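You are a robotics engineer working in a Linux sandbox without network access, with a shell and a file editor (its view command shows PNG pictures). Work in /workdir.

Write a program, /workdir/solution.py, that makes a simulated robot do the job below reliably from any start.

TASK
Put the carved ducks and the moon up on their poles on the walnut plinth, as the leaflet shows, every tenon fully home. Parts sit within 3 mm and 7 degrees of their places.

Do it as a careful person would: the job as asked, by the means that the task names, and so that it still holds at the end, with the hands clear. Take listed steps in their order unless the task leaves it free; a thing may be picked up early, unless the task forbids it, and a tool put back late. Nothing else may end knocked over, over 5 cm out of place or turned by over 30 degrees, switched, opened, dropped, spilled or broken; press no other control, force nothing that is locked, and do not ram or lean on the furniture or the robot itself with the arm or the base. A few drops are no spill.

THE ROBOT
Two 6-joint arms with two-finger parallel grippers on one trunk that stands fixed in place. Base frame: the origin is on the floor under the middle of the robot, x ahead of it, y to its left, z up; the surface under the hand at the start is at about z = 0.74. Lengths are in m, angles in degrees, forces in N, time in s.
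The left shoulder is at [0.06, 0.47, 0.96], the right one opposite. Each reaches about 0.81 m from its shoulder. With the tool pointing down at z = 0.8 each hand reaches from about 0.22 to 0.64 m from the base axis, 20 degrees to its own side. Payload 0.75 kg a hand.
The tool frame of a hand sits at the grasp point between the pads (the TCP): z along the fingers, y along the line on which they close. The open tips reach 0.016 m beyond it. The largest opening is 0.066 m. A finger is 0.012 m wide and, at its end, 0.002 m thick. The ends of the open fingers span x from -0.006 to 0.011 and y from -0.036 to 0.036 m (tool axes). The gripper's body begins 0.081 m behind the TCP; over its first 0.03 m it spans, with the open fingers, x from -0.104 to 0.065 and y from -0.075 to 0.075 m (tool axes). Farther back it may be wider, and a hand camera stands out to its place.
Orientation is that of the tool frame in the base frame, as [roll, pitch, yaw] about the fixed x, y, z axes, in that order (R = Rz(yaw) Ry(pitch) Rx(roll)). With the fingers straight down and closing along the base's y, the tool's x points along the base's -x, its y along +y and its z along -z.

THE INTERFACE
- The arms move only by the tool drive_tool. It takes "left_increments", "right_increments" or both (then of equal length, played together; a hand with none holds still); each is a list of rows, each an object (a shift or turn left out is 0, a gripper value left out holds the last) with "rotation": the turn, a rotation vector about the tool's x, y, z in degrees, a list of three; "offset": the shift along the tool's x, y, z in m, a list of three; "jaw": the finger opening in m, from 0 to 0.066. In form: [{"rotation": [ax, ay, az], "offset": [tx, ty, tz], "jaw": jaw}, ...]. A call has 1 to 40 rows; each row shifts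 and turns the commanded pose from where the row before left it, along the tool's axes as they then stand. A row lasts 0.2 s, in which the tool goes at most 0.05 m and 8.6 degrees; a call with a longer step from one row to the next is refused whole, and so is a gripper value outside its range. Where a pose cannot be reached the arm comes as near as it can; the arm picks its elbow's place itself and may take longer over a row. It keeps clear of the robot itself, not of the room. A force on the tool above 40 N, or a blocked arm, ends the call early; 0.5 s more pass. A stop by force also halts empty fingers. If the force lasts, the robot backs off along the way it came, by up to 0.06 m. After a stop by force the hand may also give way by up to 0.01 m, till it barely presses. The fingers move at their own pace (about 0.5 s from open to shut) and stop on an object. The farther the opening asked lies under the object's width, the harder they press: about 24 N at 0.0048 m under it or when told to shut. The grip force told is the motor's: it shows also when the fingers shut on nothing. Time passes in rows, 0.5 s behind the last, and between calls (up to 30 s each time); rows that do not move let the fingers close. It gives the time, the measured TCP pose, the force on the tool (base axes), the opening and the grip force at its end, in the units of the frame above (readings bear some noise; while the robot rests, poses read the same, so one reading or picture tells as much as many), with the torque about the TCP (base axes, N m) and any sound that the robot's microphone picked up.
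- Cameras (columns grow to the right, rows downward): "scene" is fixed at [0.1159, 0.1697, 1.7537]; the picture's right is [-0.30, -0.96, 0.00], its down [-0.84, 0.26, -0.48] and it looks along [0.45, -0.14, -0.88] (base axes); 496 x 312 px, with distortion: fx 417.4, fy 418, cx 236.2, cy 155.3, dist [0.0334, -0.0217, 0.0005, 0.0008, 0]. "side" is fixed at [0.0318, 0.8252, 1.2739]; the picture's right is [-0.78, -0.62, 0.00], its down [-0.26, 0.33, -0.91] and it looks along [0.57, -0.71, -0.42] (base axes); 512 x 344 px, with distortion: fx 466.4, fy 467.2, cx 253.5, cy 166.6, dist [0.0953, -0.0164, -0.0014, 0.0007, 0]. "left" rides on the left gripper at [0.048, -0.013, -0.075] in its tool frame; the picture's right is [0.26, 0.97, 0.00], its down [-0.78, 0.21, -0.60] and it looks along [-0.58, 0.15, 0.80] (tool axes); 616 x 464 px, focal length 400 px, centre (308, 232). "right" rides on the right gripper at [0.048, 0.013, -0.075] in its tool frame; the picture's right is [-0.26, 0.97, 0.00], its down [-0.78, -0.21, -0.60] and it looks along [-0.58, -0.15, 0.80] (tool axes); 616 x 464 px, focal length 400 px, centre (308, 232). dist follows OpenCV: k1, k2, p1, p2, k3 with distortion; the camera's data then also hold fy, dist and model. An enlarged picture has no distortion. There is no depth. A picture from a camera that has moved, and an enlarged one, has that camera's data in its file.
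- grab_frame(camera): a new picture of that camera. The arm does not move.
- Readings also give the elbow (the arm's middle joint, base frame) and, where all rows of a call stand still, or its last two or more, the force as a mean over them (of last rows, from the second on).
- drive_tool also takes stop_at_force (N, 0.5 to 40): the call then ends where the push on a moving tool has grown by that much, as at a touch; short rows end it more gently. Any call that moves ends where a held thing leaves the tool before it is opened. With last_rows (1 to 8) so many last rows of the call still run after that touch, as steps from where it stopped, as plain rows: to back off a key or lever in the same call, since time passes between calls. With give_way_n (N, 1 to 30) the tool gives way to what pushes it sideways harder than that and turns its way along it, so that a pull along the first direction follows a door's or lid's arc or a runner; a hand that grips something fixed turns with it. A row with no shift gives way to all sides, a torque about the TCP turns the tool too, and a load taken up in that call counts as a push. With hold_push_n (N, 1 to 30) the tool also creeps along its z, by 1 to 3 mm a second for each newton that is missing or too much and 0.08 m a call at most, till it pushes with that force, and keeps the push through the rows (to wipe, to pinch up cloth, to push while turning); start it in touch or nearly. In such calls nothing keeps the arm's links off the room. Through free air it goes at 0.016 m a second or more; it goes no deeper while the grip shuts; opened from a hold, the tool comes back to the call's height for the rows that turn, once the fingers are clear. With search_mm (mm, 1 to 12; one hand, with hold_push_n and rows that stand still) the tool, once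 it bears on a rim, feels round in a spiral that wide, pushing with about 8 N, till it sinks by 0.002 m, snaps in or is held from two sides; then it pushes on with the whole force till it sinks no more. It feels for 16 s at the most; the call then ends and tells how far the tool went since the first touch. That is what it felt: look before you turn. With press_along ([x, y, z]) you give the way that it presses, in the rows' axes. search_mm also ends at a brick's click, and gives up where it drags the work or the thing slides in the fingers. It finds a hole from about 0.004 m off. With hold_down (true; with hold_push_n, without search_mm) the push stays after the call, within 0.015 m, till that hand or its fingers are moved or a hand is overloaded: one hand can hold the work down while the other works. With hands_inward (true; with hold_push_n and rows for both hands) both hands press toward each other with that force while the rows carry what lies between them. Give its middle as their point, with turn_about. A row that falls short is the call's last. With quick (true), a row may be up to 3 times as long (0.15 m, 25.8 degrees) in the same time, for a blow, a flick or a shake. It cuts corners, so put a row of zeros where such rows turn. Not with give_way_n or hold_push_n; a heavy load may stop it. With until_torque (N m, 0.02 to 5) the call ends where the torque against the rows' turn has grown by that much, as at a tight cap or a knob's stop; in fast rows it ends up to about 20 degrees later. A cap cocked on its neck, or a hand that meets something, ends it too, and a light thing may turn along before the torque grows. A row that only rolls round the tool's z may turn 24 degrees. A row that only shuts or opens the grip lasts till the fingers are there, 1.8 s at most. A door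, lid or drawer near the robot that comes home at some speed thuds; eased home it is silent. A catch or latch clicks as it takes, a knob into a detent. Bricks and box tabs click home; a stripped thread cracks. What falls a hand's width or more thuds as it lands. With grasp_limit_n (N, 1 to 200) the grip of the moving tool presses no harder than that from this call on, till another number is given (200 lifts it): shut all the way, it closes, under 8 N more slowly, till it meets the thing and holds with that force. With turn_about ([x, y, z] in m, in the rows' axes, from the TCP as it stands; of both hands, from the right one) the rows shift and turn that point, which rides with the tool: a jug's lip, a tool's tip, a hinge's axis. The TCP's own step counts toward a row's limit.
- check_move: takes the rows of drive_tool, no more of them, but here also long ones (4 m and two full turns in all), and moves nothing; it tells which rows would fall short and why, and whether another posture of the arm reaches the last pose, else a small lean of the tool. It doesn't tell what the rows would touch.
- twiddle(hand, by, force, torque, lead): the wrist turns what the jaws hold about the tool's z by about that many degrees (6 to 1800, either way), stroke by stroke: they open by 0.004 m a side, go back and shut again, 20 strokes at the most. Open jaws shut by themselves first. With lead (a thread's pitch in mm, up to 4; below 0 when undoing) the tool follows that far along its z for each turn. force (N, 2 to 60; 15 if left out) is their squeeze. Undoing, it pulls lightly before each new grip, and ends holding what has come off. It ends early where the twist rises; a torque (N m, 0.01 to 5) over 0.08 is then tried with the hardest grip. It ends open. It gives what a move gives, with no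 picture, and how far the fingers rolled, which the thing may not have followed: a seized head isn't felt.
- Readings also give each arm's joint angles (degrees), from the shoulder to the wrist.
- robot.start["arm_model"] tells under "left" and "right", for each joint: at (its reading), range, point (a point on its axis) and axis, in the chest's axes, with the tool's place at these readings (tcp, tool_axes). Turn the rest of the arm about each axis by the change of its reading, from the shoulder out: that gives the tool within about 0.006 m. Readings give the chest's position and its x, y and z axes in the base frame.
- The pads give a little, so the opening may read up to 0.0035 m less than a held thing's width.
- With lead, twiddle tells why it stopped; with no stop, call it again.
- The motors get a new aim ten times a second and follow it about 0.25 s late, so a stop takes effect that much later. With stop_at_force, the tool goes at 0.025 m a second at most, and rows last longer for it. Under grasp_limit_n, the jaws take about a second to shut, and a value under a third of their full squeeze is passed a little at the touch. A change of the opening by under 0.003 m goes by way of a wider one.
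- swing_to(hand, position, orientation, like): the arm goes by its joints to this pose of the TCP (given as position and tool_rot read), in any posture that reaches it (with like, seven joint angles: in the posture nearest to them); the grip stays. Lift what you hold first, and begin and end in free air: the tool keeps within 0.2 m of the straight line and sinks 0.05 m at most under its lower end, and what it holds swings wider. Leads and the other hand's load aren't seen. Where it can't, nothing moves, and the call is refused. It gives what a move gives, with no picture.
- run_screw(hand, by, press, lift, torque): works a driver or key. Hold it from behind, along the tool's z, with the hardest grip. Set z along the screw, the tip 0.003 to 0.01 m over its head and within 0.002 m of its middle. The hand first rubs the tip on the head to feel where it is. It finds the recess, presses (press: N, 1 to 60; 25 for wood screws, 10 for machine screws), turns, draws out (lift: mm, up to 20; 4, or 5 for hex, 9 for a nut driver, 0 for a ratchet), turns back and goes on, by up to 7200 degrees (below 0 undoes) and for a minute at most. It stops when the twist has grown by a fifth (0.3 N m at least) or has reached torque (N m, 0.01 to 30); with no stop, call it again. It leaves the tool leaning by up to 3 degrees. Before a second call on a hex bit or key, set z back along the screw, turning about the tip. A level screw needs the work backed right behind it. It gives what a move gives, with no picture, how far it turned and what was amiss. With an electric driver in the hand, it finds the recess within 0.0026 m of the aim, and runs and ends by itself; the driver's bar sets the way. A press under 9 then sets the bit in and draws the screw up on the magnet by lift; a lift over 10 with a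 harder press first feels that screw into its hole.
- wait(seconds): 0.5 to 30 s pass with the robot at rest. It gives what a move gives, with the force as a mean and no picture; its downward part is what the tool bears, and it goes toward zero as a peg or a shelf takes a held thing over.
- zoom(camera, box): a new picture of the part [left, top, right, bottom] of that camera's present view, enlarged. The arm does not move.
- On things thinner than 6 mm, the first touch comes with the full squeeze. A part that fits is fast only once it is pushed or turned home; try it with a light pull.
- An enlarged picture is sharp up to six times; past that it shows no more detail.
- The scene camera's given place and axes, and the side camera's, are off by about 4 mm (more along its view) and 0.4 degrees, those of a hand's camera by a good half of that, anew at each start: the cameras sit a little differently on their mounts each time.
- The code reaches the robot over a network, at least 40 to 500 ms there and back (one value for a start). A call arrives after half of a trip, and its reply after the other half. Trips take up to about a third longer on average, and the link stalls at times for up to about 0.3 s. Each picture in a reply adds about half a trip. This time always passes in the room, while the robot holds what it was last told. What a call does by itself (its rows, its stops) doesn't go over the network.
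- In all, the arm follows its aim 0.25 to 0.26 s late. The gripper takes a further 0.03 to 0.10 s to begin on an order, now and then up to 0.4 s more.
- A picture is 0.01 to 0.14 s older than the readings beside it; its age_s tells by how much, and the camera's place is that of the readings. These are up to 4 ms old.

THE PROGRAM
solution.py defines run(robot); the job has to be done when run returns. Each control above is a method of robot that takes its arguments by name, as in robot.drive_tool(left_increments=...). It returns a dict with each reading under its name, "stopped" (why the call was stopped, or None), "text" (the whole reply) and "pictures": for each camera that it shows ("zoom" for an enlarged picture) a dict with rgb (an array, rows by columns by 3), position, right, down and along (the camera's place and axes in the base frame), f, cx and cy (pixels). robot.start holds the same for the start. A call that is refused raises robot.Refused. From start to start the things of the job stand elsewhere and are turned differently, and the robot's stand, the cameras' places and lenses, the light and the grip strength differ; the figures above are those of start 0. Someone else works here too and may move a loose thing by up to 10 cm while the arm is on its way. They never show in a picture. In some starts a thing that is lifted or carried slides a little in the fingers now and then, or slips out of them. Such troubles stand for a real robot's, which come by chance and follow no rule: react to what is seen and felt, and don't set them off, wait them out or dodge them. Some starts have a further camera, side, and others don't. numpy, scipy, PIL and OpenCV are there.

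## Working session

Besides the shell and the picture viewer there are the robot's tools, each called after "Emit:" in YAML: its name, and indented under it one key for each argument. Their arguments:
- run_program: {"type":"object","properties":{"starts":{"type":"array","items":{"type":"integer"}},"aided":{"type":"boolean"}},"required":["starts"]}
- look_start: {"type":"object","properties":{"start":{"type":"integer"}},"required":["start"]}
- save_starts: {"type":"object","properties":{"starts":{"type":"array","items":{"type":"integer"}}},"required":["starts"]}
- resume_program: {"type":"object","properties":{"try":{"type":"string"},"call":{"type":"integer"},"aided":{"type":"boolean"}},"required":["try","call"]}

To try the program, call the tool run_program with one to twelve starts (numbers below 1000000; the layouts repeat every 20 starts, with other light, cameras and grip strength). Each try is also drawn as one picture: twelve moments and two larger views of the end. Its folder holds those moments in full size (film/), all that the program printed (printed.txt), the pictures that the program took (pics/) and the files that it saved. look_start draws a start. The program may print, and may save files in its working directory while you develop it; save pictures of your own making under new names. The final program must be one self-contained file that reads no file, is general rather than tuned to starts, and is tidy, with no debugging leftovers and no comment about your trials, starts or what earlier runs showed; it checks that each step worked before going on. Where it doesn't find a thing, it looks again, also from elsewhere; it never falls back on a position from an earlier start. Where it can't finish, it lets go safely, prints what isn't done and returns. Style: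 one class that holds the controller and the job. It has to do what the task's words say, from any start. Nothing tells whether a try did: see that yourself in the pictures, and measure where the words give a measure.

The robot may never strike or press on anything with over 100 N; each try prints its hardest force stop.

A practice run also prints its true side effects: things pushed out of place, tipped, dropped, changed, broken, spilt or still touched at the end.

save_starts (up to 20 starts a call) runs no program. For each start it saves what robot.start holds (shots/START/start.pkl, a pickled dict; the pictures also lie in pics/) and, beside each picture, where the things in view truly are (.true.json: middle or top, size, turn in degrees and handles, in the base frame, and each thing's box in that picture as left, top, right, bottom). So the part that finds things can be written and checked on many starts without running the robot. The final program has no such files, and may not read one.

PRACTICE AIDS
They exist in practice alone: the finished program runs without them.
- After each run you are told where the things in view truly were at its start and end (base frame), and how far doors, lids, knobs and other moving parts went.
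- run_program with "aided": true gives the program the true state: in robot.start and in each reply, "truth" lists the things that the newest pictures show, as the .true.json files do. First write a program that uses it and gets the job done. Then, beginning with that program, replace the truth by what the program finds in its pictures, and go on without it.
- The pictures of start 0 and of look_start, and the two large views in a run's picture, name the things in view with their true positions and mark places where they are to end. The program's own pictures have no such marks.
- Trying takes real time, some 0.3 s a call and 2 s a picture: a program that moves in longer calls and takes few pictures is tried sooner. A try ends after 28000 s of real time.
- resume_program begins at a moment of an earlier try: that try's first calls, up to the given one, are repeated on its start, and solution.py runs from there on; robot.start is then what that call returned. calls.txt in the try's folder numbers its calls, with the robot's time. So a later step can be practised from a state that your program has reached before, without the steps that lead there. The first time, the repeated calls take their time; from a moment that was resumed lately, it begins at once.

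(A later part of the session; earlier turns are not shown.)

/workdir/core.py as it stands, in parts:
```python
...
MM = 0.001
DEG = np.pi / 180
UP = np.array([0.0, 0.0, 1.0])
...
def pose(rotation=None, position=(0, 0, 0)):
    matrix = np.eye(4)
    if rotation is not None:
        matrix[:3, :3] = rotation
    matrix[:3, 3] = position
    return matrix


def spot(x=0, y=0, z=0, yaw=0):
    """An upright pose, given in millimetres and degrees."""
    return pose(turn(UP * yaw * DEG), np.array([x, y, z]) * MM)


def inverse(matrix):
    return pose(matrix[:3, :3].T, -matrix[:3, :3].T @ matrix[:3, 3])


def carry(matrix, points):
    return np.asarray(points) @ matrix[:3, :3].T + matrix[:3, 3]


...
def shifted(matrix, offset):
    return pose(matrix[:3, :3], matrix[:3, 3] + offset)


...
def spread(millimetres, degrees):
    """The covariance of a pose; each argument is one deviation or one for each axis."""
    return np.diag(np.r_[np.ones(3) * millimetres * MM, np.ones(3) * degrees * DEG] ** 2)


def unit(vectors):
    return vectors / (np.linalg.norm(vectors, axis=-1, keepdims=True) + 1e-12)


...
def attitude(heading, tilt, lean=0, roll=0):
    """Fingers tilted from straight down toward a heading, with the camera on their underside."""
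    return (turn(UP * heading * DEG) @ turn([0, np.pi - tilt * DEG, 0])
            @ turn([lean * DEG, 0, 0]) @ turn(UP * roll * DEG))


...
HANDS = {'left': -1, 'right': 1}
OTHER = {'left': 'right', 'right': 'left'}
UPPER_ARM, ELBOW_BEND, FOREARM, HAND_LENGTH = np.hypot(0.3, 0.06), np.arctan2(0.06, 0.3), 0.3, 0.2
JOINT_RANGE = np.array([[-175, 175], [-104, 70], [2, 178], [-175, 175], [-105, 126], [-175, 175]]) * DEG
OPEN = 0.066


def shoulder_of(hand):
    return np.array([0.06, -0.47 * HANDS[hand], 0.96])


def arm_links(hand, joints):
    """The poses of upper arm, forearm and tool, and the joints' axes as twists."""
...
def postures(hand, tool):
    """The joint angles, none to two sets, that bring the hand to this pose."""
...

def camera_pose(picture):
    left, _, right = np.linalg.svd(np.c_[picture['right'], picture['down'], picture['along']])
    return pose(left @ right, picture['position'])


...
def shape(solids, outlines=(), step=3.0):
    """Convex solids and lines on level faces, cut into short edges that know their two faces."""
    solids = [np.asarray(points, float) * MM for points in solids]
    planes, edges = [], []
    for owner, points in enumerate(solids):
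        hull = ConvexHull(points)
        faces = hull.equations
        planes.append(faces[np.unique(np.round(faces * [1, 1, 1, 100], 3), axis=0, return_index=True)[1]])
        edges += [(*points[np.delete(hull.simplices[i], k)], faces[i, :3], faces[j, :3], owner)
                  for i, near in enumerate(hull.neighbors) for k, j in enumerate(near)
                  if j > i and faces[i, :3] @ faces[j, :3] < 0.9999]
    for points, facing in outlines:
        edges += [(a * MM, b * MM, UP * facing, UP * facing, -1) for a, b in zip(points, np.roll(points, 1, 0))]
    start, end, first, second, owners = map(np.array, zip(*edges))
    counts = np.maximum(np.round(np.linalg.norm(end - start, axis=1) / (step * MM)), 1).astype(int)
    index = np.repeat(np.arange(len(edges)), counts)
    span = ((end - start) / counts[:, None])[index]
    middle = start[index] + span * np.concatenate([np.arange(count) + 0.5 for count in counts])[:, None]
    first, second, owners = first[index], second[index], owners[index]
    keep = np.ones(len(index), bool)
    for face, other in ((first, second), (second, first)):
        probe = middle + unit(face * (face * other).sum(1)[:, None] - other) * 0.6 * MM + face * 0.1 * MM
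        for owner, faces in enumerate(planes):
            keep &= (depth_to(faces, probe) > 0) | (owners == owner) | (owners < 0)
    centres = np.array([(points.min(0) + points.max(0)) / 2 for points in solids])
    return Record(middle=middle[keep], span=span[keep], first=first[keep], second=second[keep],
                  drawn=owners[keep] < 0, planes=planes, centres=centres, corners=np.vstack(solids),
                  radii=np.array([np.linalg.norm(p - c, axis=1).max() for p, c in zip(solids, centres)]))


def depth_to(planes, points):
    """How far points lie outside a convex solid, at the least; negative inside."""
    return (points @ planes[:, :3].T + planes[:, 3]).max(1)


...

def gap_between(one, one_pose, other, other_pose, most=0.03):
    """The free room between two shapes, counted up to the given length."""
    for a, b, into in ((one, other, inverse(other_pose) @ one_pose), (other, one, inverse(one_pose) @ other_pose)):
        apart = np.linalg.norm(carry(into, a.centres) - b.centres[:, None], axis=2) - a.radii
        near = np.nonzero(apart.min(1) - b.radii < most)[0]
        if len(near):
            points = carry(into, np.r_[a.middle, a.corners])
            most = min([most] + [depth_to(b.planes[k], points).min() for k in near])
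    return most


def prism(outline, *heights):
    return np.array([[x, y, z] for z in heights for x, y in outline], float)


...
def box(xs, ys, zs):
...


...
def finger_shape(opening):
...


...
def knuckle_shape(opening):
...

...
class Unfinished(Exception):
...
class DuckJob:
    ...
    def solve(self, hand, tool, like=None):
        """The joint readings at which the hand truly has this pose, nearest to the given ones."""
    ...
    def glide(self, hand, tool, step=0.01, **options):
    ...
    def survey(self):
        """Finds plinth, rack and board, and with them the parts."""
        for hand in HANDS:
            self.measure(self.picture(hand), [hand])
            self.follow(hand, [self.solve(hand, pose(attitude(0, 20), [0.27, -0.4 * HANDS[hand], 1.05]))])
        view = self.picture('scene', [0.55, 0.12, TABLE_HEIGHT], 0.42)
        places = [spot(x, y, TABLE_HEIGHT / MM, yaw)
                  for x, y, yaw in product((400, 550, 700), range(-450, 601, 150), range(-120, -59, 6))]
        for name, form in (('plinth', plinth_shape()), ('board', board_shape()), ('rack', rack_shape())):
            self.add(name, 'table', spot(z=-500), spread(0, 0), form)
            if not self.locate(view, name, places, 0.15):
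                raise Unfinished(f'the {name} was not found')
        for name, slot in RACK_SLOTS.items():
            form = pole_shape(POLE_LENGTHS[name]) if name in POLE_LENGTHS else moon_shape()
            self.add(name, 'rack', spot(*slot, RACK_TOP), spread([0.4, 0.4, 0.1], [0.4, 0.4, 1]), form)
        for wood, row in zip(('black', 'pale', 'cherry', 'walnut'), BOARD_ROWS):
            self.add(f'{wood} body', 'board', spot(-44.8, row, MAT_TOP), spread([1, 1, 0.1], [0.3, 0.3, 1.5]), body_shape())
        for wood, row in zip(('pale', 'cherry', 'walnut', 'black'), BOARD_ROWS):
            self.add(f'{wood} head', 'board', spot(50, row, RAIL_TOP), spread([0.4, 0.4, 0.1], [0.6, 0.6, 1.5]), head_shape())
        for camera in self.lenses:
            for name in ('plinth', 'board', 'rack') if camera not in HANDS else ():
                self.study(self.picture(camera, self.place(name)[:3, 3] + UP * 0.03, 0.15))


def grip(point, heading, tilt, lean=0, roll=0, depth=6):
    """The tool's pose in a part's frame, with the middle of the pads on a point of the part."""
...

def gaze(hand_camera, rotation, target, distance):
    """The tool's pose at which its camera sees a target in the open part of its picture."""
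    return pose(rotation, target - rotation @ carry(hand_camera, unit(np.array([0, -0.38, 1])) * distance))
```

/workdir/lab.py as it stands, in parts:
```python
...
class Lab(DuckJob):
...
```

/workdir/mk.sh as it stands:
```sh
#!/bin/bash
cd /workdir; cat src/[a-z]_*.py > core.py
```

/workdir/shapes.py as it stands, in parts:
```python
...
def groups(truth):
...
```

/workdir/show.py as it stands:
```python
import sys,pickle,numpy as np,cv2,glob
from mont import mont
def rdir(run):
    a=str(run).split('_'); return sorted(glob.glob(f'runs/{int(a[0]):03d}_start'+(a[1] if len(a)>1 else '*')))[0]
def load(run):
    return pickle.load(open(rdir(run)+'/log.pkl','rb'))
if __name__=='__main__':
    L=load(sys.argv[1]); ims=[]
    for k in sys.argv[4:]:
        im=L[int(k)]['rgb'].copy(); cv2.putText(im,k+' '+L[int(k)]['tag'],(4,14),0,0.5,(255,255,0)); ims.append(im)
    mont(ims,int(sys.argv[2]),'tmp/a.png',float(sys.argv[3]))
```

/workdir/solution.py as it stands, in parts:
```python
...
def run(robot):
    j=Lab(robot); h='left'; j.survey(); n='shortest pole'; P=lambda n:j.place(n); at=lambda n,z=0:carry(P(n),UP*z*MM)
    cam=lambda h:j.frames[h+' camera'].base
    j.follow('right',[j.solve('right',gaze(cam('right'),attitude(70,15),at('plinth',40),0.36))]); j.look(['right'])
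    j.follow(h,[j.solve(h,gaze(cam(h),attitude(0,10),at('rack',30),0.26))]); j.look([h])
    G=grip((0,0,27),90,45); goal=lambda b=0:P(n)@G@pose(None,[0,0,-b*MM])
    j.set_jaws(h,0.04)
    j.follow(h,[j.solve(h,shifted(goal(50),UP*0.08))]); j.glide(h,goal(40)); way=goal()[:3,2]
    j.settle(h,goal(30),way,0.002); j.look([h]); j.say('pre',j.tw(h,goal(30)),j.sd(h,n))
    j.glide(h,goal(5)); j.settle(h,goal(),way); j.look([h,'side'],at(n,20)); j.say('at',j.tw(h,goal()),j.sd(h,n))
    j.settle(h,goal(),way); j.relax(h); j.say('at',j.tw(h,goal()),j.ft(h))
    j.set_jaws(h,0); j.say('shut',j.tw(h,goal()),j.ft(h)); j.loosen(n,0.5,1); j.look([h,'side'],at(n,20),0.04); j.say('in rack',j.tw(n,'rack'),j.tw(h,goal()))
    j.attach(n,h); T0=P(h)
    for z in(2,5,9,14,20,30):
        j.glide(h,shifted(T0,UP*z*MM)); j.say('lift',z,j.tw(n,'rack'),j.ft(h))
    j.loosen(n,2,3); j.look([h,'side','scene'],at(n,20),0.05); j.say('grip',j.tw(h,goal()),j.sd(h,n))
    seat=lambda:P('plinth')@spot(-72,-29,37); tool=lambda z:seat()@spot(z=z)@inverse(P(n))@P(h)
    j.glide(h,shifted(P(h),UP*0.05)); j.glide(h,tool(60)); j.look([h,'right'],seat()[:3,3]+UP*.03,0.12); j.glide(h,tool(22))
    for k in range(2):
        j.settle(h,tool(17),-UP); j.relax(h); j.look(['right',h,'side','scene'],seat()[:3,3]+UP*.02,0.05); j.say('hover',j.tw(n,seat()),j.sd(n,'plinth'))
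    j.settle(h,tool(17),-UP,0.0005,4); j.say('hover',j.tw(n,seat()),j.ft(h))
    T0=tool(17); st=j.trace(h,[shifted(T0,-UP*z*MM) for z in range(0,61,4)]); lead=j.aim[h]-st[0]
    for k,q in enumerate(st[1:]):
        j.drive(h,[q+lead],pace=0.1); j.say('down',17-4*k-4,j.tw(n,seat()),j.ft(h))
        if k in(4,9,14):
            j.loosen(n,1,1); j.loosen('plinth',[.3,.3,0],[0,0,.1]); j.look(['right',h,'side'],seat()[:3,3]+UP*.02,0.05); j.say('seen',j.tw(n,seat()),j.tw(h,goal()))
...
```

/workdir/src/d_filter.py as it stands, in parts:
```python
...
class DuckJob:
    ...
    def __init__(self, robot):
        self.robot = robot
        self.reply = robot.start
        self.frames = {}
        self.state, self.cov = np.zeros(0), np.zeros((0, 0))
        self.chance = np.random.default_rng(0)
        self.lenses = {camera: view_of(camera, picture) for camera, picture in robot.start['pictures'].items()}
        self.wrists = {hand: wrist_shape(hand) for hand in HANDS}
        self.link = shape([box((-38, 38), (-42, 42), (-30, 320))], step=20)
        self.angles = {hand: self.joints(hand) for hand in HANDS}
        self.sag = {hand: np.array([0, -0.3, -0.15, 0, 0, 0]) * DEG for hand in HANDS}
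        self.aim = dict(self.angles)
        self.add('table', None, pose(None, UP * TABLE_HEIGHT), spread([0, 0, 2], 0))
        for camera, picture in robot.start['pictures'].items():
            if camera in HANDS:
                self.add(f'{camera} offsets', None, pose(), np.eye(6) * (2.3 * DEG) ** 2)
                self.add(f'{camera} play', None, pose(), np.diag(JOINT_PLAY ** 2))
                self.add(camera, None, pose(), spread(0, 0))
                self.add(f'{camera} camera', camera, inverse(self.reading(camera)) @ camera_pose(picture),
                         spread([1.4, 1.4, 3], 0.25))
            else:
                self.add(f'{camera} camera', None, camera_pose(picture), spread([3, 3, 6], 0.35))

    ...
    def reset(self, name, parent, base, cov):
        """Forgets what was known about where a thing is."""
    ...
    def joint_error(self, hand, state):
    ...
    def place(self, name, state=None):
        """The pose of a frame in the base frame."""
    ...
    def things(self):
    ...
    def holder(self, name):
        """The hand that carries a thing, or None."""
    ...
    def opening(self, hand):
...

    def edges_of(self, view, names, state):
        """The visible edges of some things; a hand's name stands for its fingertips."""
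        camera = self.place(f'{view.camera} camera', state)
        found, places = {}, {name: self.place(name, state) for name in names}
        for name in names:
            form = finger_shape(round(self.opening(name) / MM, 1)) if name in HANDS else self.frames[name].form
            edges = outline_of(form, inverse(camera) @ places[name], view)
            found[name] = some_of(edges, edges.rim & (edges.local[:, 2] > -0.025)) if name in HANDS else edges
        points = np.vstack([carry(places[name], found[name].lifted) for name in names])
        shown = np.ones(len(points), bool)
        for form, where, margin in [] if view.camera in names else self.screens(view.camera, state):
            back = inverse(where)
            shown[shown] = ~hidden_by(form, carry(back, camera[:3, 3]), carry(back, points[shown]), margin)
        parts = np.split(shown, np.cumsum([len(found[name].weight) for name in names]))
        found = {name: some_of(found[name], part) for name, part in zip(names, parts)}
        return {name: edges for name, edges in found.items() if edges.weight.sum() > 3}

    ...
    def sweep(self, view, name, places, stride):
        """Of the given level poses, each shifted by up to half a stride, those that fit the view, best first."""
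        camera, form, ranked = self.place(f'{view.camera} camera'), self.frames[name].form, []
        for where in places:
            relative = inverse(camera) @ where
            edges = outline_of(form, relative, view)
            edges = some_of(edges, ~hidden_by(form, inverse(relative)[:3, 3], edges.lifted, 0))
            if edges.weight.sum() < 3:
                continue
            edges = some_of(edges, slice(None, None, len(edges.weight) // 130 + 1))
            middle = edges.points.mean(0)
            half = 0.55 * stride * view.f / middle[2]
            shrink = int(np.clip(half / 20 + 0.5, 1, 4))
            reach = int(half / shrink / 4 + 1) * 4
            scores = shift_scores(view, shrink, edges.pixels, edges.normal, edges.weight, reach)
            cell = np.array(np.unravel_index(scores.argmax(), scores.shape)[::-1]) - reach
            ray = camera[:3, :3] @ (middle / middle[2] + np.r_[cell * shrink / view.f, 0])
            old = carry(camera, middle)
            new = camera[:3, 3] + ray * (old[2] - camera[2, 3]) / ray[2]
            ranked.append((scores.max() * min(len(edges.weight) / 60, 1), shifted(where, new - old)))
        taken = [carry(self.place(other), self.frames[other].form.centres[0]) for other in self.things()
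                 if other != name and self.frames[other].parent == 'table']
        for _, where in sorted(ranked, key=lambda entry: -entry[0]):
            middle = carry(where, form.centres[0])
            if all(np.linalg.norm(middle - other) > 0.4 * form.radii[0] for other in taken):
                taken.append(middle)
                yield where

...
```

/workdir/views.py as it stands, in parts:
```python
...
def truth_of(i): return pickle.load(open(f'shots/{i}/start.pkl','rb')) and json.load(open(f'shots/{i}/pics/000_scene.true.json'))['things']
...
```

```bash
cd /workdir; python3 - <<'E'
s=open('src/b_shapes.py').read()
s=s.replace("""    centres = np.array([(points.min(0) + points.max(0)) / 2 for points in solids])
    return Record(middle=middle[keep], span=span[keep], first=first[keep], second=second[keep],
                  drawn=owners[keep] < 0, planes=planes, centres=centres, corners=np.vstack(solids),
                  radii=np.array([np.linalg.norm(p - c, axis=1).max() for p, c in zip(solids, centres)]))
""","""    corners = np.vstack(solids)
    *centres, centre = [(points.min(0) + points.max(0)) / 2 for points in solids + [corners]]
    return Record(middle=middle[keep], span=span[keep], first=first[keep], second=second[keep],
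                  drawn=owners[keep] < 0, planes=planes, corners=corners, points=np.r_[middle[keep], corners],
                  centre=centre, radius=np.linalg.norm(corners - centre, axis=1).max(), centres=np.array(centres),
                  radii=np.array([np.linalg.norm(p - c, axis=1).max() for p, c in zip(solids, centres)]))
""")
a=s.index("def gap_between"); b=s.index("def prism")
s=s[:a]+'''def gap_between(ones, others, most=0.03):
    """The free room between two lists of shapes with their poses, counted up to the given length."""
    middles = [np.array([carry(where, form.centre) for form, where in side]) for side in (ones, others)]
    apart = (np.linalg.norm(middles[0][:, None] - middles[1], axis=2) - [form.radius for form, _ in others]).T
    for k, i in zip(*np.nonzero(apart - [form.radius for form, _ in ones] < most)):
        into = inverse(others[k][1]) @ ones[i][1]
        for a, b, into in ((ones[i][0], others[k][0], into), (others[k][0], ones[i][0], inverse(into))):
            centres = carry(into, a.centres)
            near = [planes for planes in b.planes if (depth_to(planes, centres) - a.radii).min() < most]
            if not near:
                break
            points = carry(into, a.points)
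            most = min(most, *(depth_to(planes, points).min() for planes in near))
    return most


'''+s[b:]
open('src/b_shapes.py','w').write(s)
s=open('src/d_filter.py').read()
s=s.replace("self.frames[other].form.centres[0])","self.frames[other].form.centre)").replace("carry(where, form.centres[0])","carry(where, form.centre)").replace("0.4 * form.radii[0]","0.4 * form.radius")
s=s.replace("        self.angles = {hand","        self.slab = shape([box((-400, 900), (-900, 900), (-50, 0))], step=300)\n        self.angles = {hand")
open('src/d_filter.py','w').write(s)
E
cat > src/e_plan.py <<'E'
    # ------------------------------------------------------------ keeping clear

    def limbs(self, hand, joints, opening=None):
        """The shapes of an arm at these joint readings, with their poses."""
        links = arm_links(hand, joints + self.joint_error(hand, self.state))
        width = round((self.opening(hand) if opening is None else opening) / MM)
        return [(finger_shape(width), links.tool), (knuckle_shape(width), links.tool),
                (self.wrists[hand], links.tool), (self.link, links.fore)]

    def load(self, hand):
        """The shapes that a hand carries, with their poses in its frame."""
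        return [(self.frames[name].form, inverse(self.place(hand)) @ self.place(name))
                for name in self.things() if self.holder(name) == hand]

    def obstacles(self, hand, but=(), with_other_arm=True):
        """All that a hand must keep off; the leaflet and the cloths lie within the fences."""
        found = [(self.slab, self.place('table'))] + self.fences
        found += [(self.frames[name].form, self.place(name)) for name in self.things()
                  if name not in but and self.holder(name) != hand]
        return found + (self.limbs(OTHER[hand], self.angles[OTHER[hand]]) if with_other_arm else [])

    def travel(self, hand, goal):
        """Goes to a set of joint readings by a way that keeps off everything."""
        obstacles, load, start = self.obstacles(hand), self.load(hand), self.angles[hand]

        def room(joints):
            limbs = self.limbs(hand, joints)
            return gap_between(limbs + [(form, limbs[0][1] @ where) for form, where in load], obstacles)

        ends = [(arm_links(hand, joints).tool, room(joints)) for joints in (start, goal)]

        def free(a, b):
            count = int(np.abs(b - a) @ [0.8, 0.8, 0.5, 0.2, 0.2, 0.1] / 0.025) + 2
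            for share in self.chance.permutation(np.arange(1, count + 1) / count):
                joints = a + (b - a) * share
                position = arm_links(hand, joints).tool[:3, 3]
                if room(joints) < min(0.025, *(gap - MM + 0.1 * np.linalg.norm(position - tool[:3, 3])
                                               for tool, gap in ends)):
                    return False
            return True

        def detour(tool, joints, size):
            back = unit(shoulder_of(hand) - tool[:3, 3]) * self.chance.uniform(0, 0.7)
            offset = size * (UP + back + self.chance.normal(0, 0.25, 3) - tool[:3, 2] * self.chance.uniform(0, 0.7))
            return min(postures(hand, shifted(tool, offset)), default=joints, key=lambda q: np.abs(q - joints).sum())

        for attempt in range(80):
            size = min(0.03 * attempt, self.chance.uniform(0.06, 0.25))
            way = [start, detour(ends[0][0], start, size), detour(ends[1][0], goal, size), goal]
            if all(free(a, b) for a, b in zip(way, way[1:])):
                return self.follow(hand, way[1:] if attempt else [goal])
        raise Unfinished(f'no free way was found for the {hand} arm')

    def park(self, hand):
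        self.travel(hand, self.solve(hand, pose(attitude(0, 10), [0.27, -0.47 * HANDS[hand], 1.03]), UP_RIGHT))

    def watch(self, hand, target, names, rise=30, distance=0.25, avoid=None):
        """Brings a hand's camera to where it best sees some things around a point."""
        mount, options = self.frames[f'{hand} camera'].base, []
        sight = unit(np.array([0, -0.36, 1]))
        for heading, tilt, roll in product(range(-135, 136, 15), range(-15, 106, 15), (0, 180)):
            rotation = attitude(heading, tilt, 0, roll)
            ray = rotation @ mount[:3, :3] @ sight
            steep = np.arcsin(-ray[2]) / DEG
            for far in distance * np.array([1, 1.3, 1.6, 2.0]) if abs(steep - rise) < 25 else ():
                joints = self.solve(hand, pose(rotation, target - rotation @ carry(mount, sight * far)))
                if joints is not None and ease_of(joints) > 0:
                    cost = (abs(steep - rise) / 40 + np.log(far / distance)
                            + 0.1 * np.abs(joints - self.angles[hand]).sum() + (avoid is not None and ray @ avoid))
                    options.append((cost, joints))
        obstacles, here, ranked = self.obstacles(hand), self.angles[hand], []
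        for cost, joints in sorted(options, key=lambda option: option[0]):
            if gap_between(self.limbs(hand, joints), obstacles, 0.05) >= 0.05:
                self.angles[hand] = joints
                found = self.edges_of(self.lenses[hand], names, self.state, 0)
                self.angles[hand] = here
                shown = [np.sum(np.linalg.norm(carry(self.place(name), edges.local) - target, axis=1) < 0.04)
                         for name, edges in found.items()]
                ranked.append((cost - np.sum(np.log(np.r_[shown, np.zeros(len(names) - len(shown))] + 2)), joints))
                if len(ranked) == 25:
                    break
        if ranked:
            self.travel(hand, min(ranked, key=lambda option: option[0])[1])

E
python3 - <<'E'
s=open('/workdir/src/a_geometry.py').read()
s=s.replace("def camera_pose(",'''def ease_of(joints):
    """In degrees, how far an arm is from being stretched out, from its joints' stops and from a straight wrist."""
    stops = np.minimum(joints - JOINT_RANGE[:, 0], JOINT_RANGE[:, 1] - joints).min()
    return min(stops - 8 * DEG, joints[2] - ELBOW_BEND - 14 * DEG, abs(joints[4]) - 14 * DEG) / DEG


def camera_pose(''')
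s=s.replace("OPEN = 0.066","OPEN = 0.066\nUP_RIGHT = np.array([0, -20, 120, 0, 70, 0]) * DEG")
open('/workdir/src/a_geometry.py','w').write(s)
s=open('/workdir/src/d_filter.py').read()
s=s.replace("def edges_of(self, view, names, state):","def edges_of(self, view, names, state, least=3):").replace("if edges.weight.sum() > 3}","if edges.weight.sum() > least}")
s=s.replace("        self.angles = {hand","        self.fences = []\n        self.angles = {hand")
open('/workdir/src/d_filter.py','w').write(s)
s=open('/workdir/src/f_job.py').read()
s=s.replace("self.follow(hand, [self.solve(hand, pose(attitude(0, 20), [0.27, -0.4 * HANDS[hand], 1.05]))])","self.park(hand)")
s=s[:s.index("\n\ndef gaze")]
open('/workdir/src/f_job.py','w').write(s+'\n')
E
./mk.sh; wc -l core.py src/*
cat > sand.py <<'E'
"offline sandbox: an ideal robot with the true layout"
import pickle,time
from core import *
import shapes as SH
from views import truth_of
np.set_printoptions(precision=2,suppress=True,linewidth=200)
class Sand(DuckJob):
    def __init__(s,st):
        super().__init__(Record(start=pickle.load(open(f'/workdir/shots/{st}/start.pkl','rb')))); s.G=SH.groups(truth_of(st)); s.survey()
    def locate(s,view,name,*a,**k):
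        if name in s.G: s.reset(name,'table',inverse(s.place('table'))@s.G[name],spread(0,0))
        return True
    def picture(s,camera,*a,**k): return s.lenses[camera]
    def measure(s,view,names): return {n:.9 for n in names}
    def look(s,*a,**k): return {n:.9 for n in s.things()}
    def follow(s,hand,stations,**k): s.angles[hand]=s.aim[hand]=stations[-1]; return True
    def drive(s,hand,stations,jaw=None,**k):
        if jaw is not None: s.reply[hand+'_grip_width']=jaw
        return True
E
cat > t2.py <<'E'
from sand import *
j=Sand(0); P=j.place
t=time.time(); j.watch('left',carry(P('rack'),UP*.03),['rack'],50); print(time.time()-t,j.angles['left']/DEG,P('left camera')[:3,3],P('left camera')[:3,2])
t=time.time(); j.watch('right',carry(P('plinth'),UP*.04),['plinth'],40); print(time.time()-t,j.angles['right']/DEG,P('right camera')[:3,3],P('right camera')[:3,2])
t=time.time(); j.travel('left',j.solve('left',P('plinth')@spot(-72,-29,60)@grip((0,0,27),90,45))); print(time.time()-t,j.angles['left']/DEG)
t=time.time(); j.watch('right',carry(P('plinth'),[-.072,-.029,.05]),['plinth'],25); print(time.time()-t,j.angles['right']/DEG,P('right camera')[:3,3],P('right camera')[:3,2])
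E
python3 t2.py
```

```text
   949 core.py
   152 src/a_geometry.py
   185 src/b_shapes.py
    97 src/c_vision.py
   315 src/d_filter.py
    85 src/e_motion.py
    84 src/e_plan.py
    31 src/f_job.py
  1898 total
0.6757509708404541 [ 41.78  18.58 129.4  -87.53  55.42 -37.71] [0.4  0.34 0.95] [ 0.43  0.07 -0.9 ]
0.4263758659362793 [53.41 50.56 43.26 -5.03 56.56 10.07] [0.41 0.01 0.95] [ 0.74  0.53 -0.41]Traceback (most recent call last):
  File "/workdir/t2.py", line 5, in <module>
    t=time.time(); j.travel('left',j.solve('left',P('plinth')@spot(-72,-29,60)@grip((0,0,27),90,45))); print(time.time()-t,j.angles['left']/DEG)
                   ~~~~~~~~^^^^^^^^^^^^^^^^^^^^^^^^^^^^^^^^^^^^^^^^^^^^^^^^^^^^^^^^^^^^^^^^^^^^^^^^^^
  File "/workdir/core.py", line 886, in travel
    raise Unfinished(f'no free way was found for the {hand} arm')
core.Unfinished: no free way was found for the left arm
```

```bash
cd /workdir; python3 - <<'E'
s=open('solution.py').read()
s=s.replace("""    j.follow('right',[j.solve('right',gaze(cam('right'),attitude(70,15),at('plinth',40),0.36))]); j.look(['right'])
    j.follow(h,[j.solve(h,gaze(cam(h),attitude(0,10),at('rack',30),0.26))]); j.look([h])
""","""    j.watch('right',at('plinth',40),['plinth'],50,0.3); j.look(['right']); j.park('right')
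    j.watch(h,at('rack',30),['rack'],50); j.look([h])
""")
s=s.replace("j.follow(h,[j.solve(h,shifted(goal(50),UP*0.08))])","j.travel(h,j.solve(h,goal(60),UP_RIGHT))")
s=s.replace("j.glide(h,tool(60)); j.look([h,'right'],seat()[:3,3]+UP*.03,0.12); j.glide(h,tool(22))","j.travel(h,j.solve(h,tool(40))); j.watch('right',seat()[:3,3]+UP*.02,['plinth',n],25); j.look(['right']); j.look([h,'right'],seat()[:3,3]+UP*.03,0.08); j.glide(h,tool(22))")
open('solution.py','w').write(s)
E
cat > dry.py <<'E'
"dry run of solution.py on the sandbox"
import sys,os,sand,lab,core,numpy as np
class Dry(sand.Sand):
    def __init__(s,robot): s.first=True; super().__init__(int(sys.argv[1]) if len(sys.argv)>1 else 0)
    def survey(s):
        if s.first: s.first=False; super().survey()
    def say(s,*a): pass
    note=say
    def ft(s,h): return 0
    tw=lab.Lab.tw; sd=lab.Lab.sd
lab.Lab=Dry
import runpy; runpy.run_path('solution.py')['run'](None); print('dry ok')
E
python3 dry.py
```

```text
dry ok
```

Emit:
run_program:
  starts: [0]

```text
start 0: the program ran to its end; ended at 261 s after 134 calls; force stops 0; side effects: none; picture: runs/013_start0/film.png
truly, at the start (base frame, m): walnut plinth middle [0.546, 0.125, 0.758], turned -85.0 degrees; shortest pole middle [0.51, 0.345, 0.787], turned -90.0 degrees; cherry duck body middle [0.587, -0.11, 0.767], turned -90.0 degrees; cherry duck head middle [0.523, -0.216, 0.781], turned -90.0 degrees; short pole middle [0.51, 0.475, 0.8], turned -90.0 degrees; black duck body middle [0.459, -0.11, 0.767], turned -90.0 degrees; black duck head middle [0.651, -0.216, 0.781], turned -90.0 degrees; middle pole middle [0.51, 0.41, 0.812], turned -90.0 degrees; pale duck body middle [0.523, -0.11, 0.767], turned -90.0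 degrees; pale duck head middle [0.459, -0.216, 0.781], turned -90.0 degrees; long pole middle [0.61, 0.475, 0.825], turned -90.0 degrees; walnut duck body middle [0.651, -0.11, 0.767], turned -90.0 degrees; walnut duck head middle [0.587, -0.216, 0.781], turned -90.0 degrees; longest pole middle [0.61, 0.41, 0.837], turned -90.0 degrees; gilded moon middle [0.61, 0.345, 0.789], turned -90.0 degrees; duck board middle [0.555, -0.155, 0.751], turned -90.0 degrees
truly, at the end (base frame, m): walnut plinth middle [0.556, 0.125, 0.758], turned -88.0 degrees; shortest pole middle [0.53, 0.196, 0.785], turned -69.0 degrees; cherry duck body middle [0.587, -0.11, 0.767], turned -90.0 degrees; cherry duck head middle [0.523, -0.216, 0.781], turned -90.0 degrees; short pole middle [0.509, 0.475, 0.8], turned -91.0 degrees; black duck body middle [0.459, -0.11, 0.767], turned -90.0 degrees; black duck head middle [0.651, -0.216, 0.781], turned -90.0 degrees; middle pole middle [0.508, 0.41, 0.812], turned -91.0 degrees; pale duck body middle [0.523, -0.11, 0.767], turned -90.0 degrees; pale duck head middle [0.459, -0.216, 0.781], turned -90.0 degrees; long pole middle [0.609, 0.474, 0.825], turned -91.0 degrees; walnut duck body middle [0.651, -0.11, 0.767], turned -90.0 degrees; walnut duck head middle [0.587, -0.216, 0.781], turned -90.0 degrees; longest pole middle [0.608, 0.409, 0.837], turned -91.0 degrees; gilded moon middle [0.607, 0.344, 0.789], turned -90.0 degrees; pole board middle [0.558, 0.41, 0.757], turned -91.0 degrees
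0.   -0.25] (array([-0.5,  2.1, 12.8]), array([0.09, 0.07, 0.02]), 14.8, 23.7)
[101] seen [ 2.29  8.07 12.7   1.3   0.88 -0.61] [ 2.09 -0.13  0.83  1.4  -0.39 -0.13]
[102] down -7 [ 2.31  9.55 10.84  1.51  0.75 -0.53] (array([ 1.9,  0.9, 12.9]), array([ 0.04,  0.1 , -0.04]), 14.8, 24.1)
[103] down -11 [ 1.75 12.51  7.92  2.1   0.56 -0.4 ] (array([ 2.4,  0.4, 12.3]), array([-0.14,  0.13, -0.02]), 14.8, 23.9)
[104] down -15 [-0.73 10.87 -2.29  1.5   1.   -0.09] (array([ 3.4, -0.9,  8.2]), array([-0.01,  0.04,  0.03]), 14.8, 23.7)
[105] down -19 [ -1.78   6.63 -11.02   0.95   0.99  -0.23] (array([0.7, 1.3, 7.6]), array([ 0.  ,  0.18, -0.05]), 14.8, 23.8)
[106] down -23 [ -1.81   7.55 -12.56   1.25   1.05  -0.26] (array([-2.7,  2.6, 11.4]), array([ 0.  ,  0.18, -0.11]), 14.5, 24.0)
[110] seen [-10.44   3.14 -16.18   0.56   1.22   1.5 ] [ 2.09 -0.13  0.84  1.39 -0.39 -0.13]
[111] down -27 [-10.03   3.88 -16.25   1.02   1.26   1.41] (array([-7.8,  5.1, 16.9]), array([ 0.  ,  0.25, -0.13]), 14.5, 24.9)
[112] down -31 [ -9.27   4.77 -16.26   1.45   1.23   1.28] (array([-8.8,  6.5, 20.4]), array([ 0.01,  0.28, -0.11]), 14.5, 24.3)
[113] down -35 [ -8.1    7.11 -16.15   2.5    1.     1.38] (array([-9.9,  8.2, 22.6]), array([ 0.12,  0.29, -0.09]), 14.6, 23.6)
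[114] down -39 [ -7.18   8.4  -16.25   2.88   1.     1.26] (array([-13.3,   8.7,  26.2]), array([ 0.16,  0.33, -0.09]), 14.6, 24.6)
[115] down -43 [ -5.74  10.35 -16.02   3.5    0.84   1.09] (array([-14.9,  10.6,  30.8]), array([ 0.27,  0.3 , -0.05]), 14.6, 24.0)
[119] seen [ -7.64   9.51 -16.71   4.34   1.02   2.2 ] [ 1.08  0.63  1.86  1.8   0.43 -0.43]
[120] relax [ -4.27  14.68 -13.61   6.07   0.24   1.91] (array([ 3.3, -2.7, -0.1]), array([-0.02,  0.1 , -0.09]), 14.5, 23.9)
[121] pull 2 [ -2.17  17.92 -10.19   7.3   -0.54   1.96] (array([ 4. , -4.2, -5.6]), array([-0.05,  0.04, -0.03]), 14.5, 24.3)
[122] pull 5 [-2.73 19.24 -6.76  7.34 -0.98  2.25] (array([ 4.2, -5.1, -6.4]), array([ 0.01, -0.12,  0.09]), 14.5, 23.7)
[123] pull 9 [-3.   17.93 -4.06  7.26 -0.8   2.3 ] (array([ 3.9, -2.9, -6. ]), array([-0.02, -0.1 ,  0.09]), 14.5, 24.1)
[124] pull 14 [-1.25 17.65  2.44  7.31 -0.97  1.93] (array([ 4.3, -3.7, -5.1]), array([ 0.01, -0.08,  0.02]), 14.5, 24.2)
[125] pull 20 [-0.85 17.4   6.86  6.93 -1.17  2.29] (array([ 0. ,  0.1, -5.4]), array([-0.01, -0.09,  0.09]), 14.5, 24.0)
[128] seen [-0.65 17.5   7.17  6.92 -1.27  2.35] [ 1.08  0.63  1.86  1.8   0.43 -0.43]
[134] end [ 2.45 21.72 12.4   8.34 -2.38  2.43]
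```

```bash
cd /workdir; sed -n '14,62p' runs/013_start0/notes.txt | cut -c1-200; python3 ov.py 13 4 0.75 16 17 18 19 20 21 22 23 24 25 26 27 28 29 30 31
```

```text
[27] pic 14 left f400 0.8s plinth:0.82 rack:0.82 shortest_pole:0.74 middle_pole:0.80 short_pole:0.88 longest_pole:0.73 moon:0.83
[36] pic 15 left f400 0.4s plinth:0.80 rack:0.80 shortest_pole:0.78 middle_pole:0.86 longest_pole:0.73 moon:0.81
[36] pre [ 0.43 -3.85  1.41  1.38  0.59  0.71] [0.25 0.25 0.48 0.41 0.27 0.39]
[43] pic 16 left f400 0.4s plinth:0.89 rack:0.81 shortest_pole:0.83 middle_pole:0.87 longest_pole:0.76 moon:0.87
[43] pic 17 side f2350 0.2s rack:0.81 middle_pole:0.80 moon:0.77
[43] at [-0.3  -1.32  0.91  0.1  -0.03  0.31] [0.18 0.14 0.46 0.33 0.27 0.31]
[47] at [0.26 0.28 0.62 0.   0.11 0.31] (array([ 0.8, -1.9, -0.1]), array([ 0.01,  0.1 , -0.08]), 40.2, 0.0)
[48] shut [0.36 0.07 0.48 0.08 0.15 0.31] (array([0.3, 0.1, 0.5]), array([ 0.1 , -0.12, -0.05]), 14.8, 24.6)
[51] pic 18 left f400 1.0s plinth:0.89 rack:0.85 shortest_pole:0.83 middle_pole:0.88
[51] pic 19 side f2788 0.2s rack:0.67 middle_pole:0.77 moon:0.86
[51] in rack [ 64.88 -50.04  25.28   0.17   0.09   1.02] [-0.02 -0.12  0.9   0.57  0.4   0.67]
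[52] lift 2 [ 63.56 -50.92  26.43  -0.22  -0.14   1.75] (array([ 1.9, -0.7, -3.9]), array([-0.02, -0.13,  0.08]), 14.8, 24.3)
[53] lift 5 [ 65.78 -51.83  28.87  -0.46   0.04   1.02] (array([ 3.4, -2.1, -5.7]), array([ 0.01, -0.01,  0.  ]), 14.8, 24.5)
[54] lift 9 [ 65.12 -51.4   33.05  -0.31  -0.43   1.77] (array([ 2.1, -2.2, -6. ]), array([-0.02, -0.09,  0.08]), 14.8, 23.9)
[55] lift 14 [ 64.48 -52.52  37.17  -0.69  -0.35   1.93] (array([ 2. ,  0.2, -5. ]), array([-0.02, -0.12,  0.1 ]), 14.8, 23.6)
[56] lift 20 [ 66.5  -52.46  43.29  -0.66  -0.27   0.99] (array([ 4.6, -4.3, -3.3]), array([-0.06,  0.09, -0.03]), 14.8, 23.8)
[57] lift 30 [ 65.24 -54.61  50.    -1.24  -0.44   1.71] (array([-0.2, -0.6, -5. ]), array([ 0.02, -0.09,  0.08]), 14.8, 23.7)
[61] pic 20 left f400 1.1s plinth:0.56 rack:0.76 middle_pole:0.82 long_pole:0.83 longest_pole:0.69 moon:0.73 shortest_pole:0.83
[61] pic 21 side f2788 0.2s plinth:0.00 rack:0.00 middle_pole:0.00 moon:0.00
[61] pic 22 scene f2508 0.2s plinth:0.85 rack:0.61 middle_pole:0.27
[61] grip [ 0.31 -0.19  0.67  0.77 -0.01  0.86] [0.36 0.16 0.57 0.47 0.74 0.44]
[67] pic 23 right f400 0.9s plinth:0.86 rack:0.77 long_pole:0.78 longest_pole:0.82 moon:0.78 shortest_pole:0.82
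[70] pic 24 left f400 0.9s plinth:0.80 rack:0.62 shortest_pole:0.82
[70] pic 25 right f884 0.6s plinth:0.82 rack:0.59 long_pole:0.75 longest_pole:0.86 moon:0.81 shortest_pole:0.79
[80] pic 26 right f1409 0.4s plinth:0.00 rack:0.00 shortest_pole:0.43
[80] pic 27 left f400 0.8s plinth:0.38 rack:0.74 moon:0.87 shortest_pole:0.48
[80] pic 28 side f2780 0.3s plinth:0.00 shortest_pole:0.00
[80] pic 29 scene f2508 0.1s plinth:0.00
[80] hover [ 5.49  2.27 20.13 -0.07 -1.42  0.31] [0.82 1.31 1.   0.41 0.28 0.41]
[88] pic 30 right f1407 0.6s plinth:0.00 rack:0.00 shortest_pole:0.35
[88] pic 31 left f400 0.7s plinth:0.36 rack:0.68 longest_pole:0.85 moon:0.86 shortest_pole:0.52
[88] pic 32 side f2780 0.3s plinth:0.00 shortest_pole:0.00
[88] pic 33 scene f2508 0.1s plinth:0.00
[88] hover [-0.87 -0.59 15.74 -0.22  0.1   0.04] [0.63 1.14 0.84 0.39 0.23 0.37]
[92] hover [ 1.56 -0.73 17.74  0.1   0.05 -0.08] (array([ 1.5, -0.8,  2.2]), array([-0.04,  0.07, -0.03]), 14.8, 24.3)
[93] down 13 [ 0.84 -0.59 14.71  0.23  0.33 -0.1 ] (array([-0.8, -0.4,  4.5]), array([0.05, 0.04, 0.05]), 14.8, 23.8)
[94] down 9 [ 1.16  0.51 14.69  0.63  0.35 -0.35] (array([-4.1,  1.2,  9.3]), array([ 0.11,  0.16, -0.03]), 14.8, 23.9)
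[95] down 5 [ 1.61  3.42 13.59  1.44  0.15 -0.39] (array([-2.6,  3. , 10.4]), array([0.18, 0.12, 0.  ]), 14.8, 23.7)
[96] down 1 [ 1.68  4.98 13.05  1.8   0.15 -0.49] (array([-2.7,  3.1, 12.5]), array([0.1 , 0.12, 0.04]), 14.8, 24.2)
[97] down -3 [ 1.72  8.1  11.51  2.16 -0.   -0.25] (array([-0.5,  2.1, 12.8]), array([0.09, 0.07, 0.02]), 14.8, 23.7)
[101] pic 34 right f1417 0.3s plinth:0.00 shortest_pole:0.42
[101] pic 35 left f400 1.3s plinth:0.36 rack:0.60 moon:0.85 shortest_pole:0.54
[101] pic 36 side f2780 0.5s plinth:0.00 shortest_pole:0.35
[101] seen [ 2.29  8.07 12.7   1.3   0.88 -0.61] [ 2.09 -0.13  0.83  1.4  -0.39 -0.13]
[102] down -7 [ 2.31  9.55 10.84  1.51  0.75 -0.53] (array([ 1.9,  0.9, 12.9]), array([ 0.04,  0.1 , -0.04]), 14.8, 24.1)
[103] down -11 [ 1.75 12.51  7.92  2.1   0.56 -0.4 ] (array([ 2.4,  0.4, 12.3]), array([-0.14,  0.13, -0.02]), 14.8, 23.9)
[104] down -15 [-0.73 10.87 -2.29  1.5   1.   -0.09] (array([ 3.4, -0.9,  8.2]), array([-0.01,  0.04,  0.03]), 14.8, 23.7)
[105] down -19 [ -1.78   6.63 -11.02   0.95   0.99  -0.23] (array([0.7, 1.3, 7.6]), array([ 0.  ,  0.18, -0.05]), 14.8, 23.8)
[106] down -23 [ -1.81   7.55 -12.56   1.25   1.05  -0.26] (array([-2.7,  2.6, 11.4]), array([ 0.  ,  0.18, -0.11]), 14.5, 24.0)
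```

View /workdir/tmp/a.png

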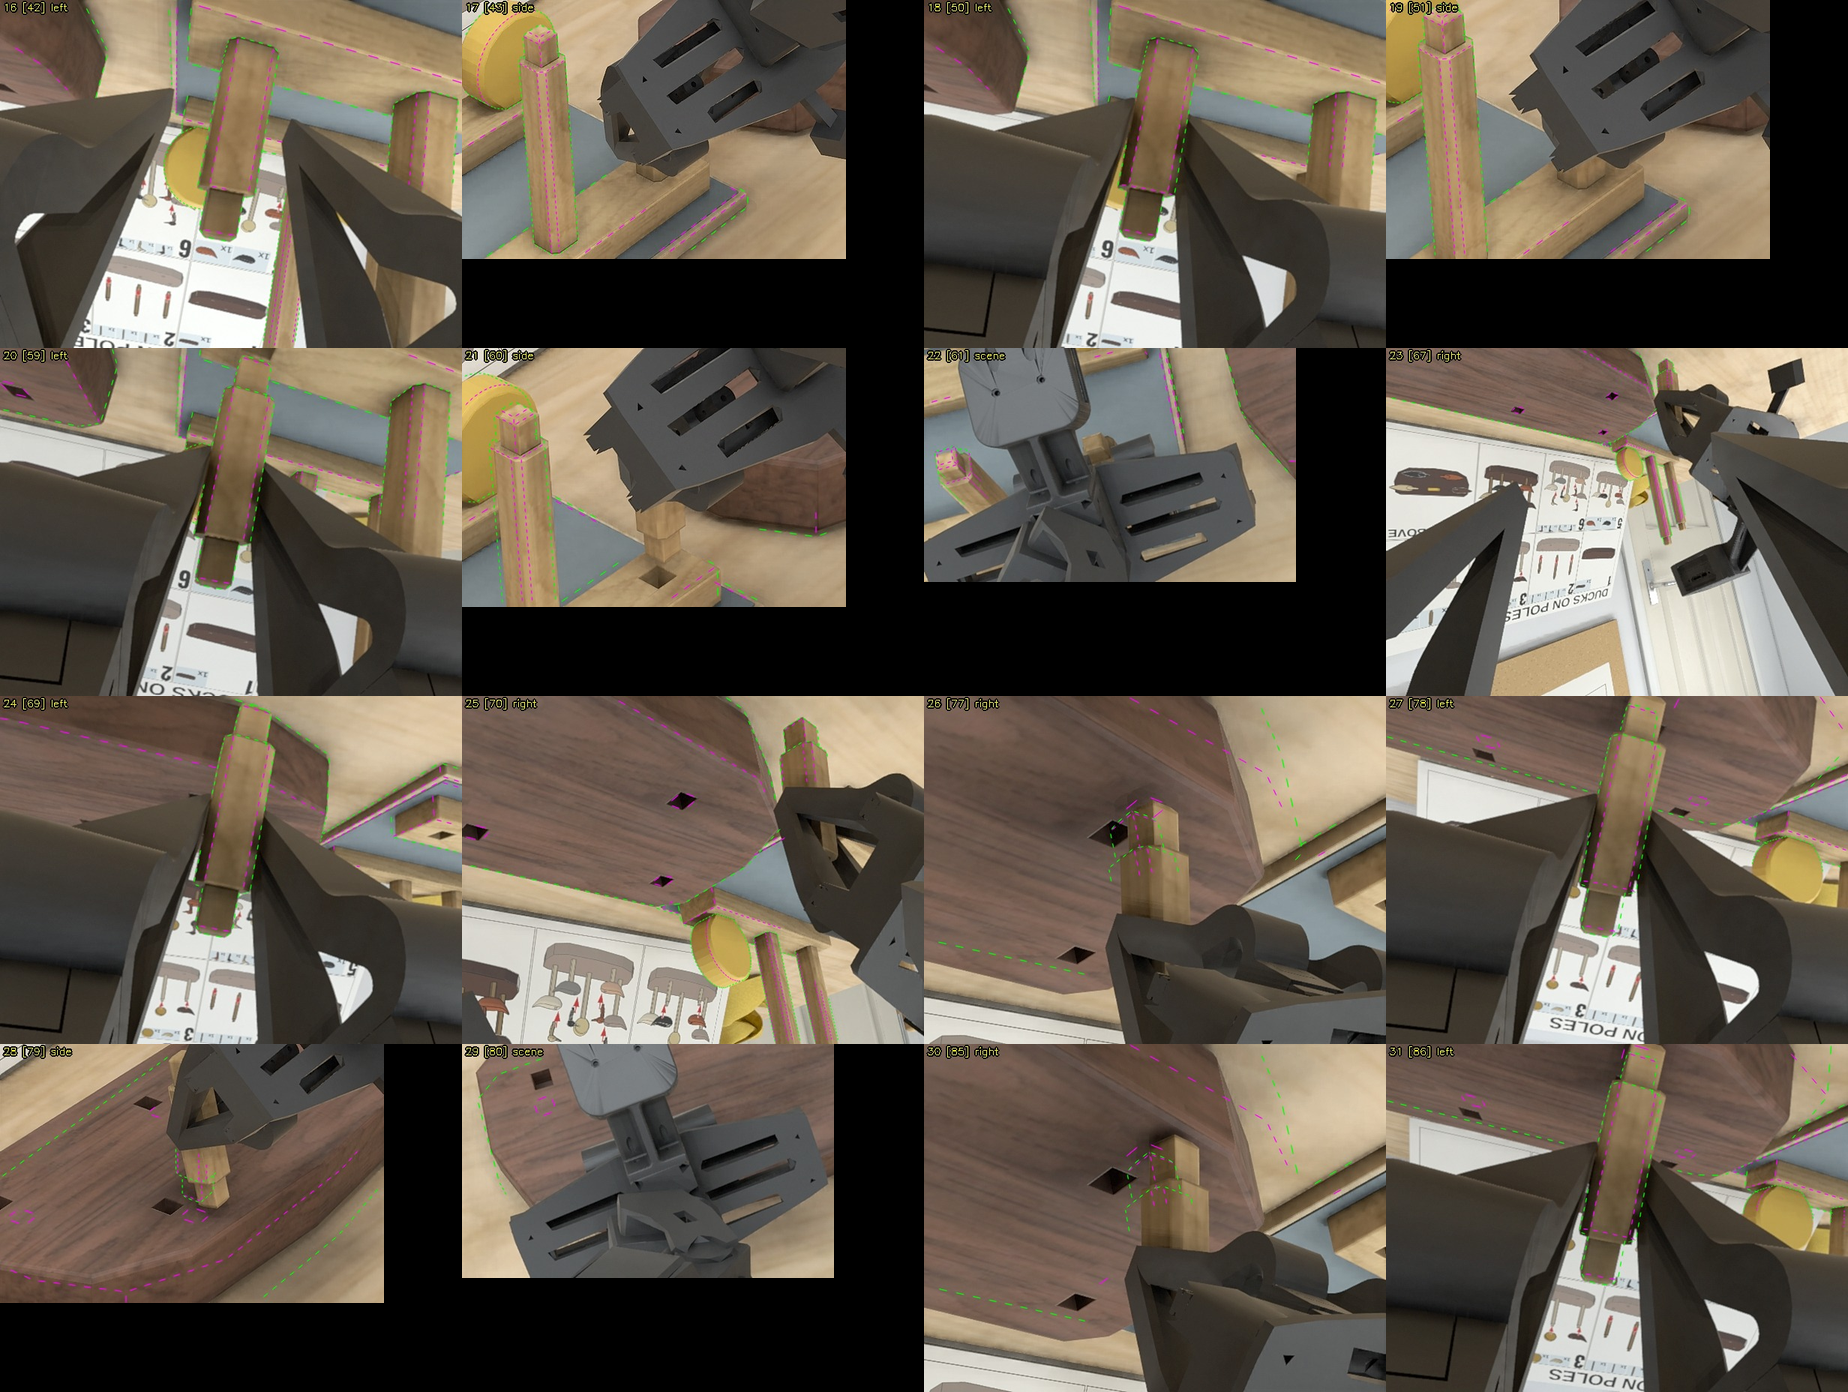

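```bash
cd /workdir; python3 - <<'E'
from core import *; import pickle
np.set_printoptions(precision=1,suppress=True,linewidth=200)
for d in pickle.load(open('runs/013_start0/data.pkl','rb')):
    if 56<=d['n']<=76: print(d['n'],d['h'],d['aim']/DEG,d['q']/DEG,arm_links(d['h'],d['q']).tool[:3,3]*1000,d['F'],d['t'])
E
grep -A22 '^#63 ' runs/013_start0/replies.txt | cut -c1-200 | grep -v right_
```

```text
56 left [ 21.   21.4 126.8  67.2 -23.8 -36.9] [ 24.   23.1 124.5  57.5 -18.  -42.4] [505.  329.1 816.6] [4.6, -4.3, -3.3] 134.1
57 left [ 21.   19.7 126.4  72.2 -23.1 -41.8] [ 24.   21.7 124.5  63.7 -17.2 -48. ] [503.3 330.8 823.2] [-0.2, -0.6, -5.0] 135.7
62 left [ 21.3  12.1 124.9 105.7 -21.3 -75.3] [ 24.9  14.5 122.7 109.7 -17.  -93.1] [493.4 329.4 861.2] [-0.1, 1.0, -4.4] 143.7
63 left [ 42.2  29.  104.5 119.  -39.6 -73. ] [ 48.1  27.8 110.8 111.6 -34.7 -77. ] [452.2 191.9 821.8] [-2.9, 4.1, 2.7] 149.3
65 right [ 53.6  28.8  84.8  12.8  24.  -15.8] [ 53.5  28.5  85.1  11.7  24.7 -15. ] [406.2  25.8 926.8] [-5.3, -6.7, 0.1] 163.1
71 left [ 41.5  31.8 104.1 115.7 -39.  -68.7] [ 47.6  30.9 110.3 107.2 -34.4 -71.5] [457.1 194.7 803.6] [-4.3, 3.1, 3.7] 172.5
72 left [ 42.1  32.5 104.9 114.7 -38.7 -67.5] [ 47.7  31.5 110.4 105.8 -34.4 -69.9] [457.1 195.1 799.4] [0.2, 0.0, 2.4] 175.5
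73 left [ 39.2  33.6  97.9 112.9 -38.2 -69.5] [ 46.1  32.7 103.3 106.  -33.4 -72.8] [493.6 172.1 823.2] [-4.7, 2.3, 3.2] 178.0
74 left [ 38.2  33.6  97.5 111.5 -38.4 -69. ] [ 44.5  32.9 101.9 104.1 -33.6 -72.2] [509.9 178.4 831.3] [2.5, -0.3, 2.6] 180.0
75 left [ 37.9  32.9  96.9 111.8 -38.5 -69.1] [ 44.5  32.9 102.  104.3 -33.4 -72.2] [509.2 177.8 830.8] [-2.8, 3.0, -1.0] 181.0
#63 drive_tool []
time_s: 149.3
left_position: [0.4522, 0.1919, 0.8218]
left_tool_rot: [173.9, 40.6, 176.4]
left_contact_force: [-2.9, 4.1, 2.7]
left_torque: [0.06, 0.07, 0.05]
left_grip_width: 0.0148
left_finger_force: 23.8
left_joint angles: [48.0, 27.9, 0.0, 110.7, 111.6, -34.7, -77.0]
left_elbow: [0.1889, 0.3264, 1.1987]
left joints allow a turn about the tool's z of: [100.0, -250.0]
chest position: [-0.0, 0.0, 0.96]
chest axes: [[1.0, 0.0, 0.0], [0.0, 1.0, 0.0], [0.0, 0.0, 1.0]]
#64 drive_tool []
time_s: 158.7
```

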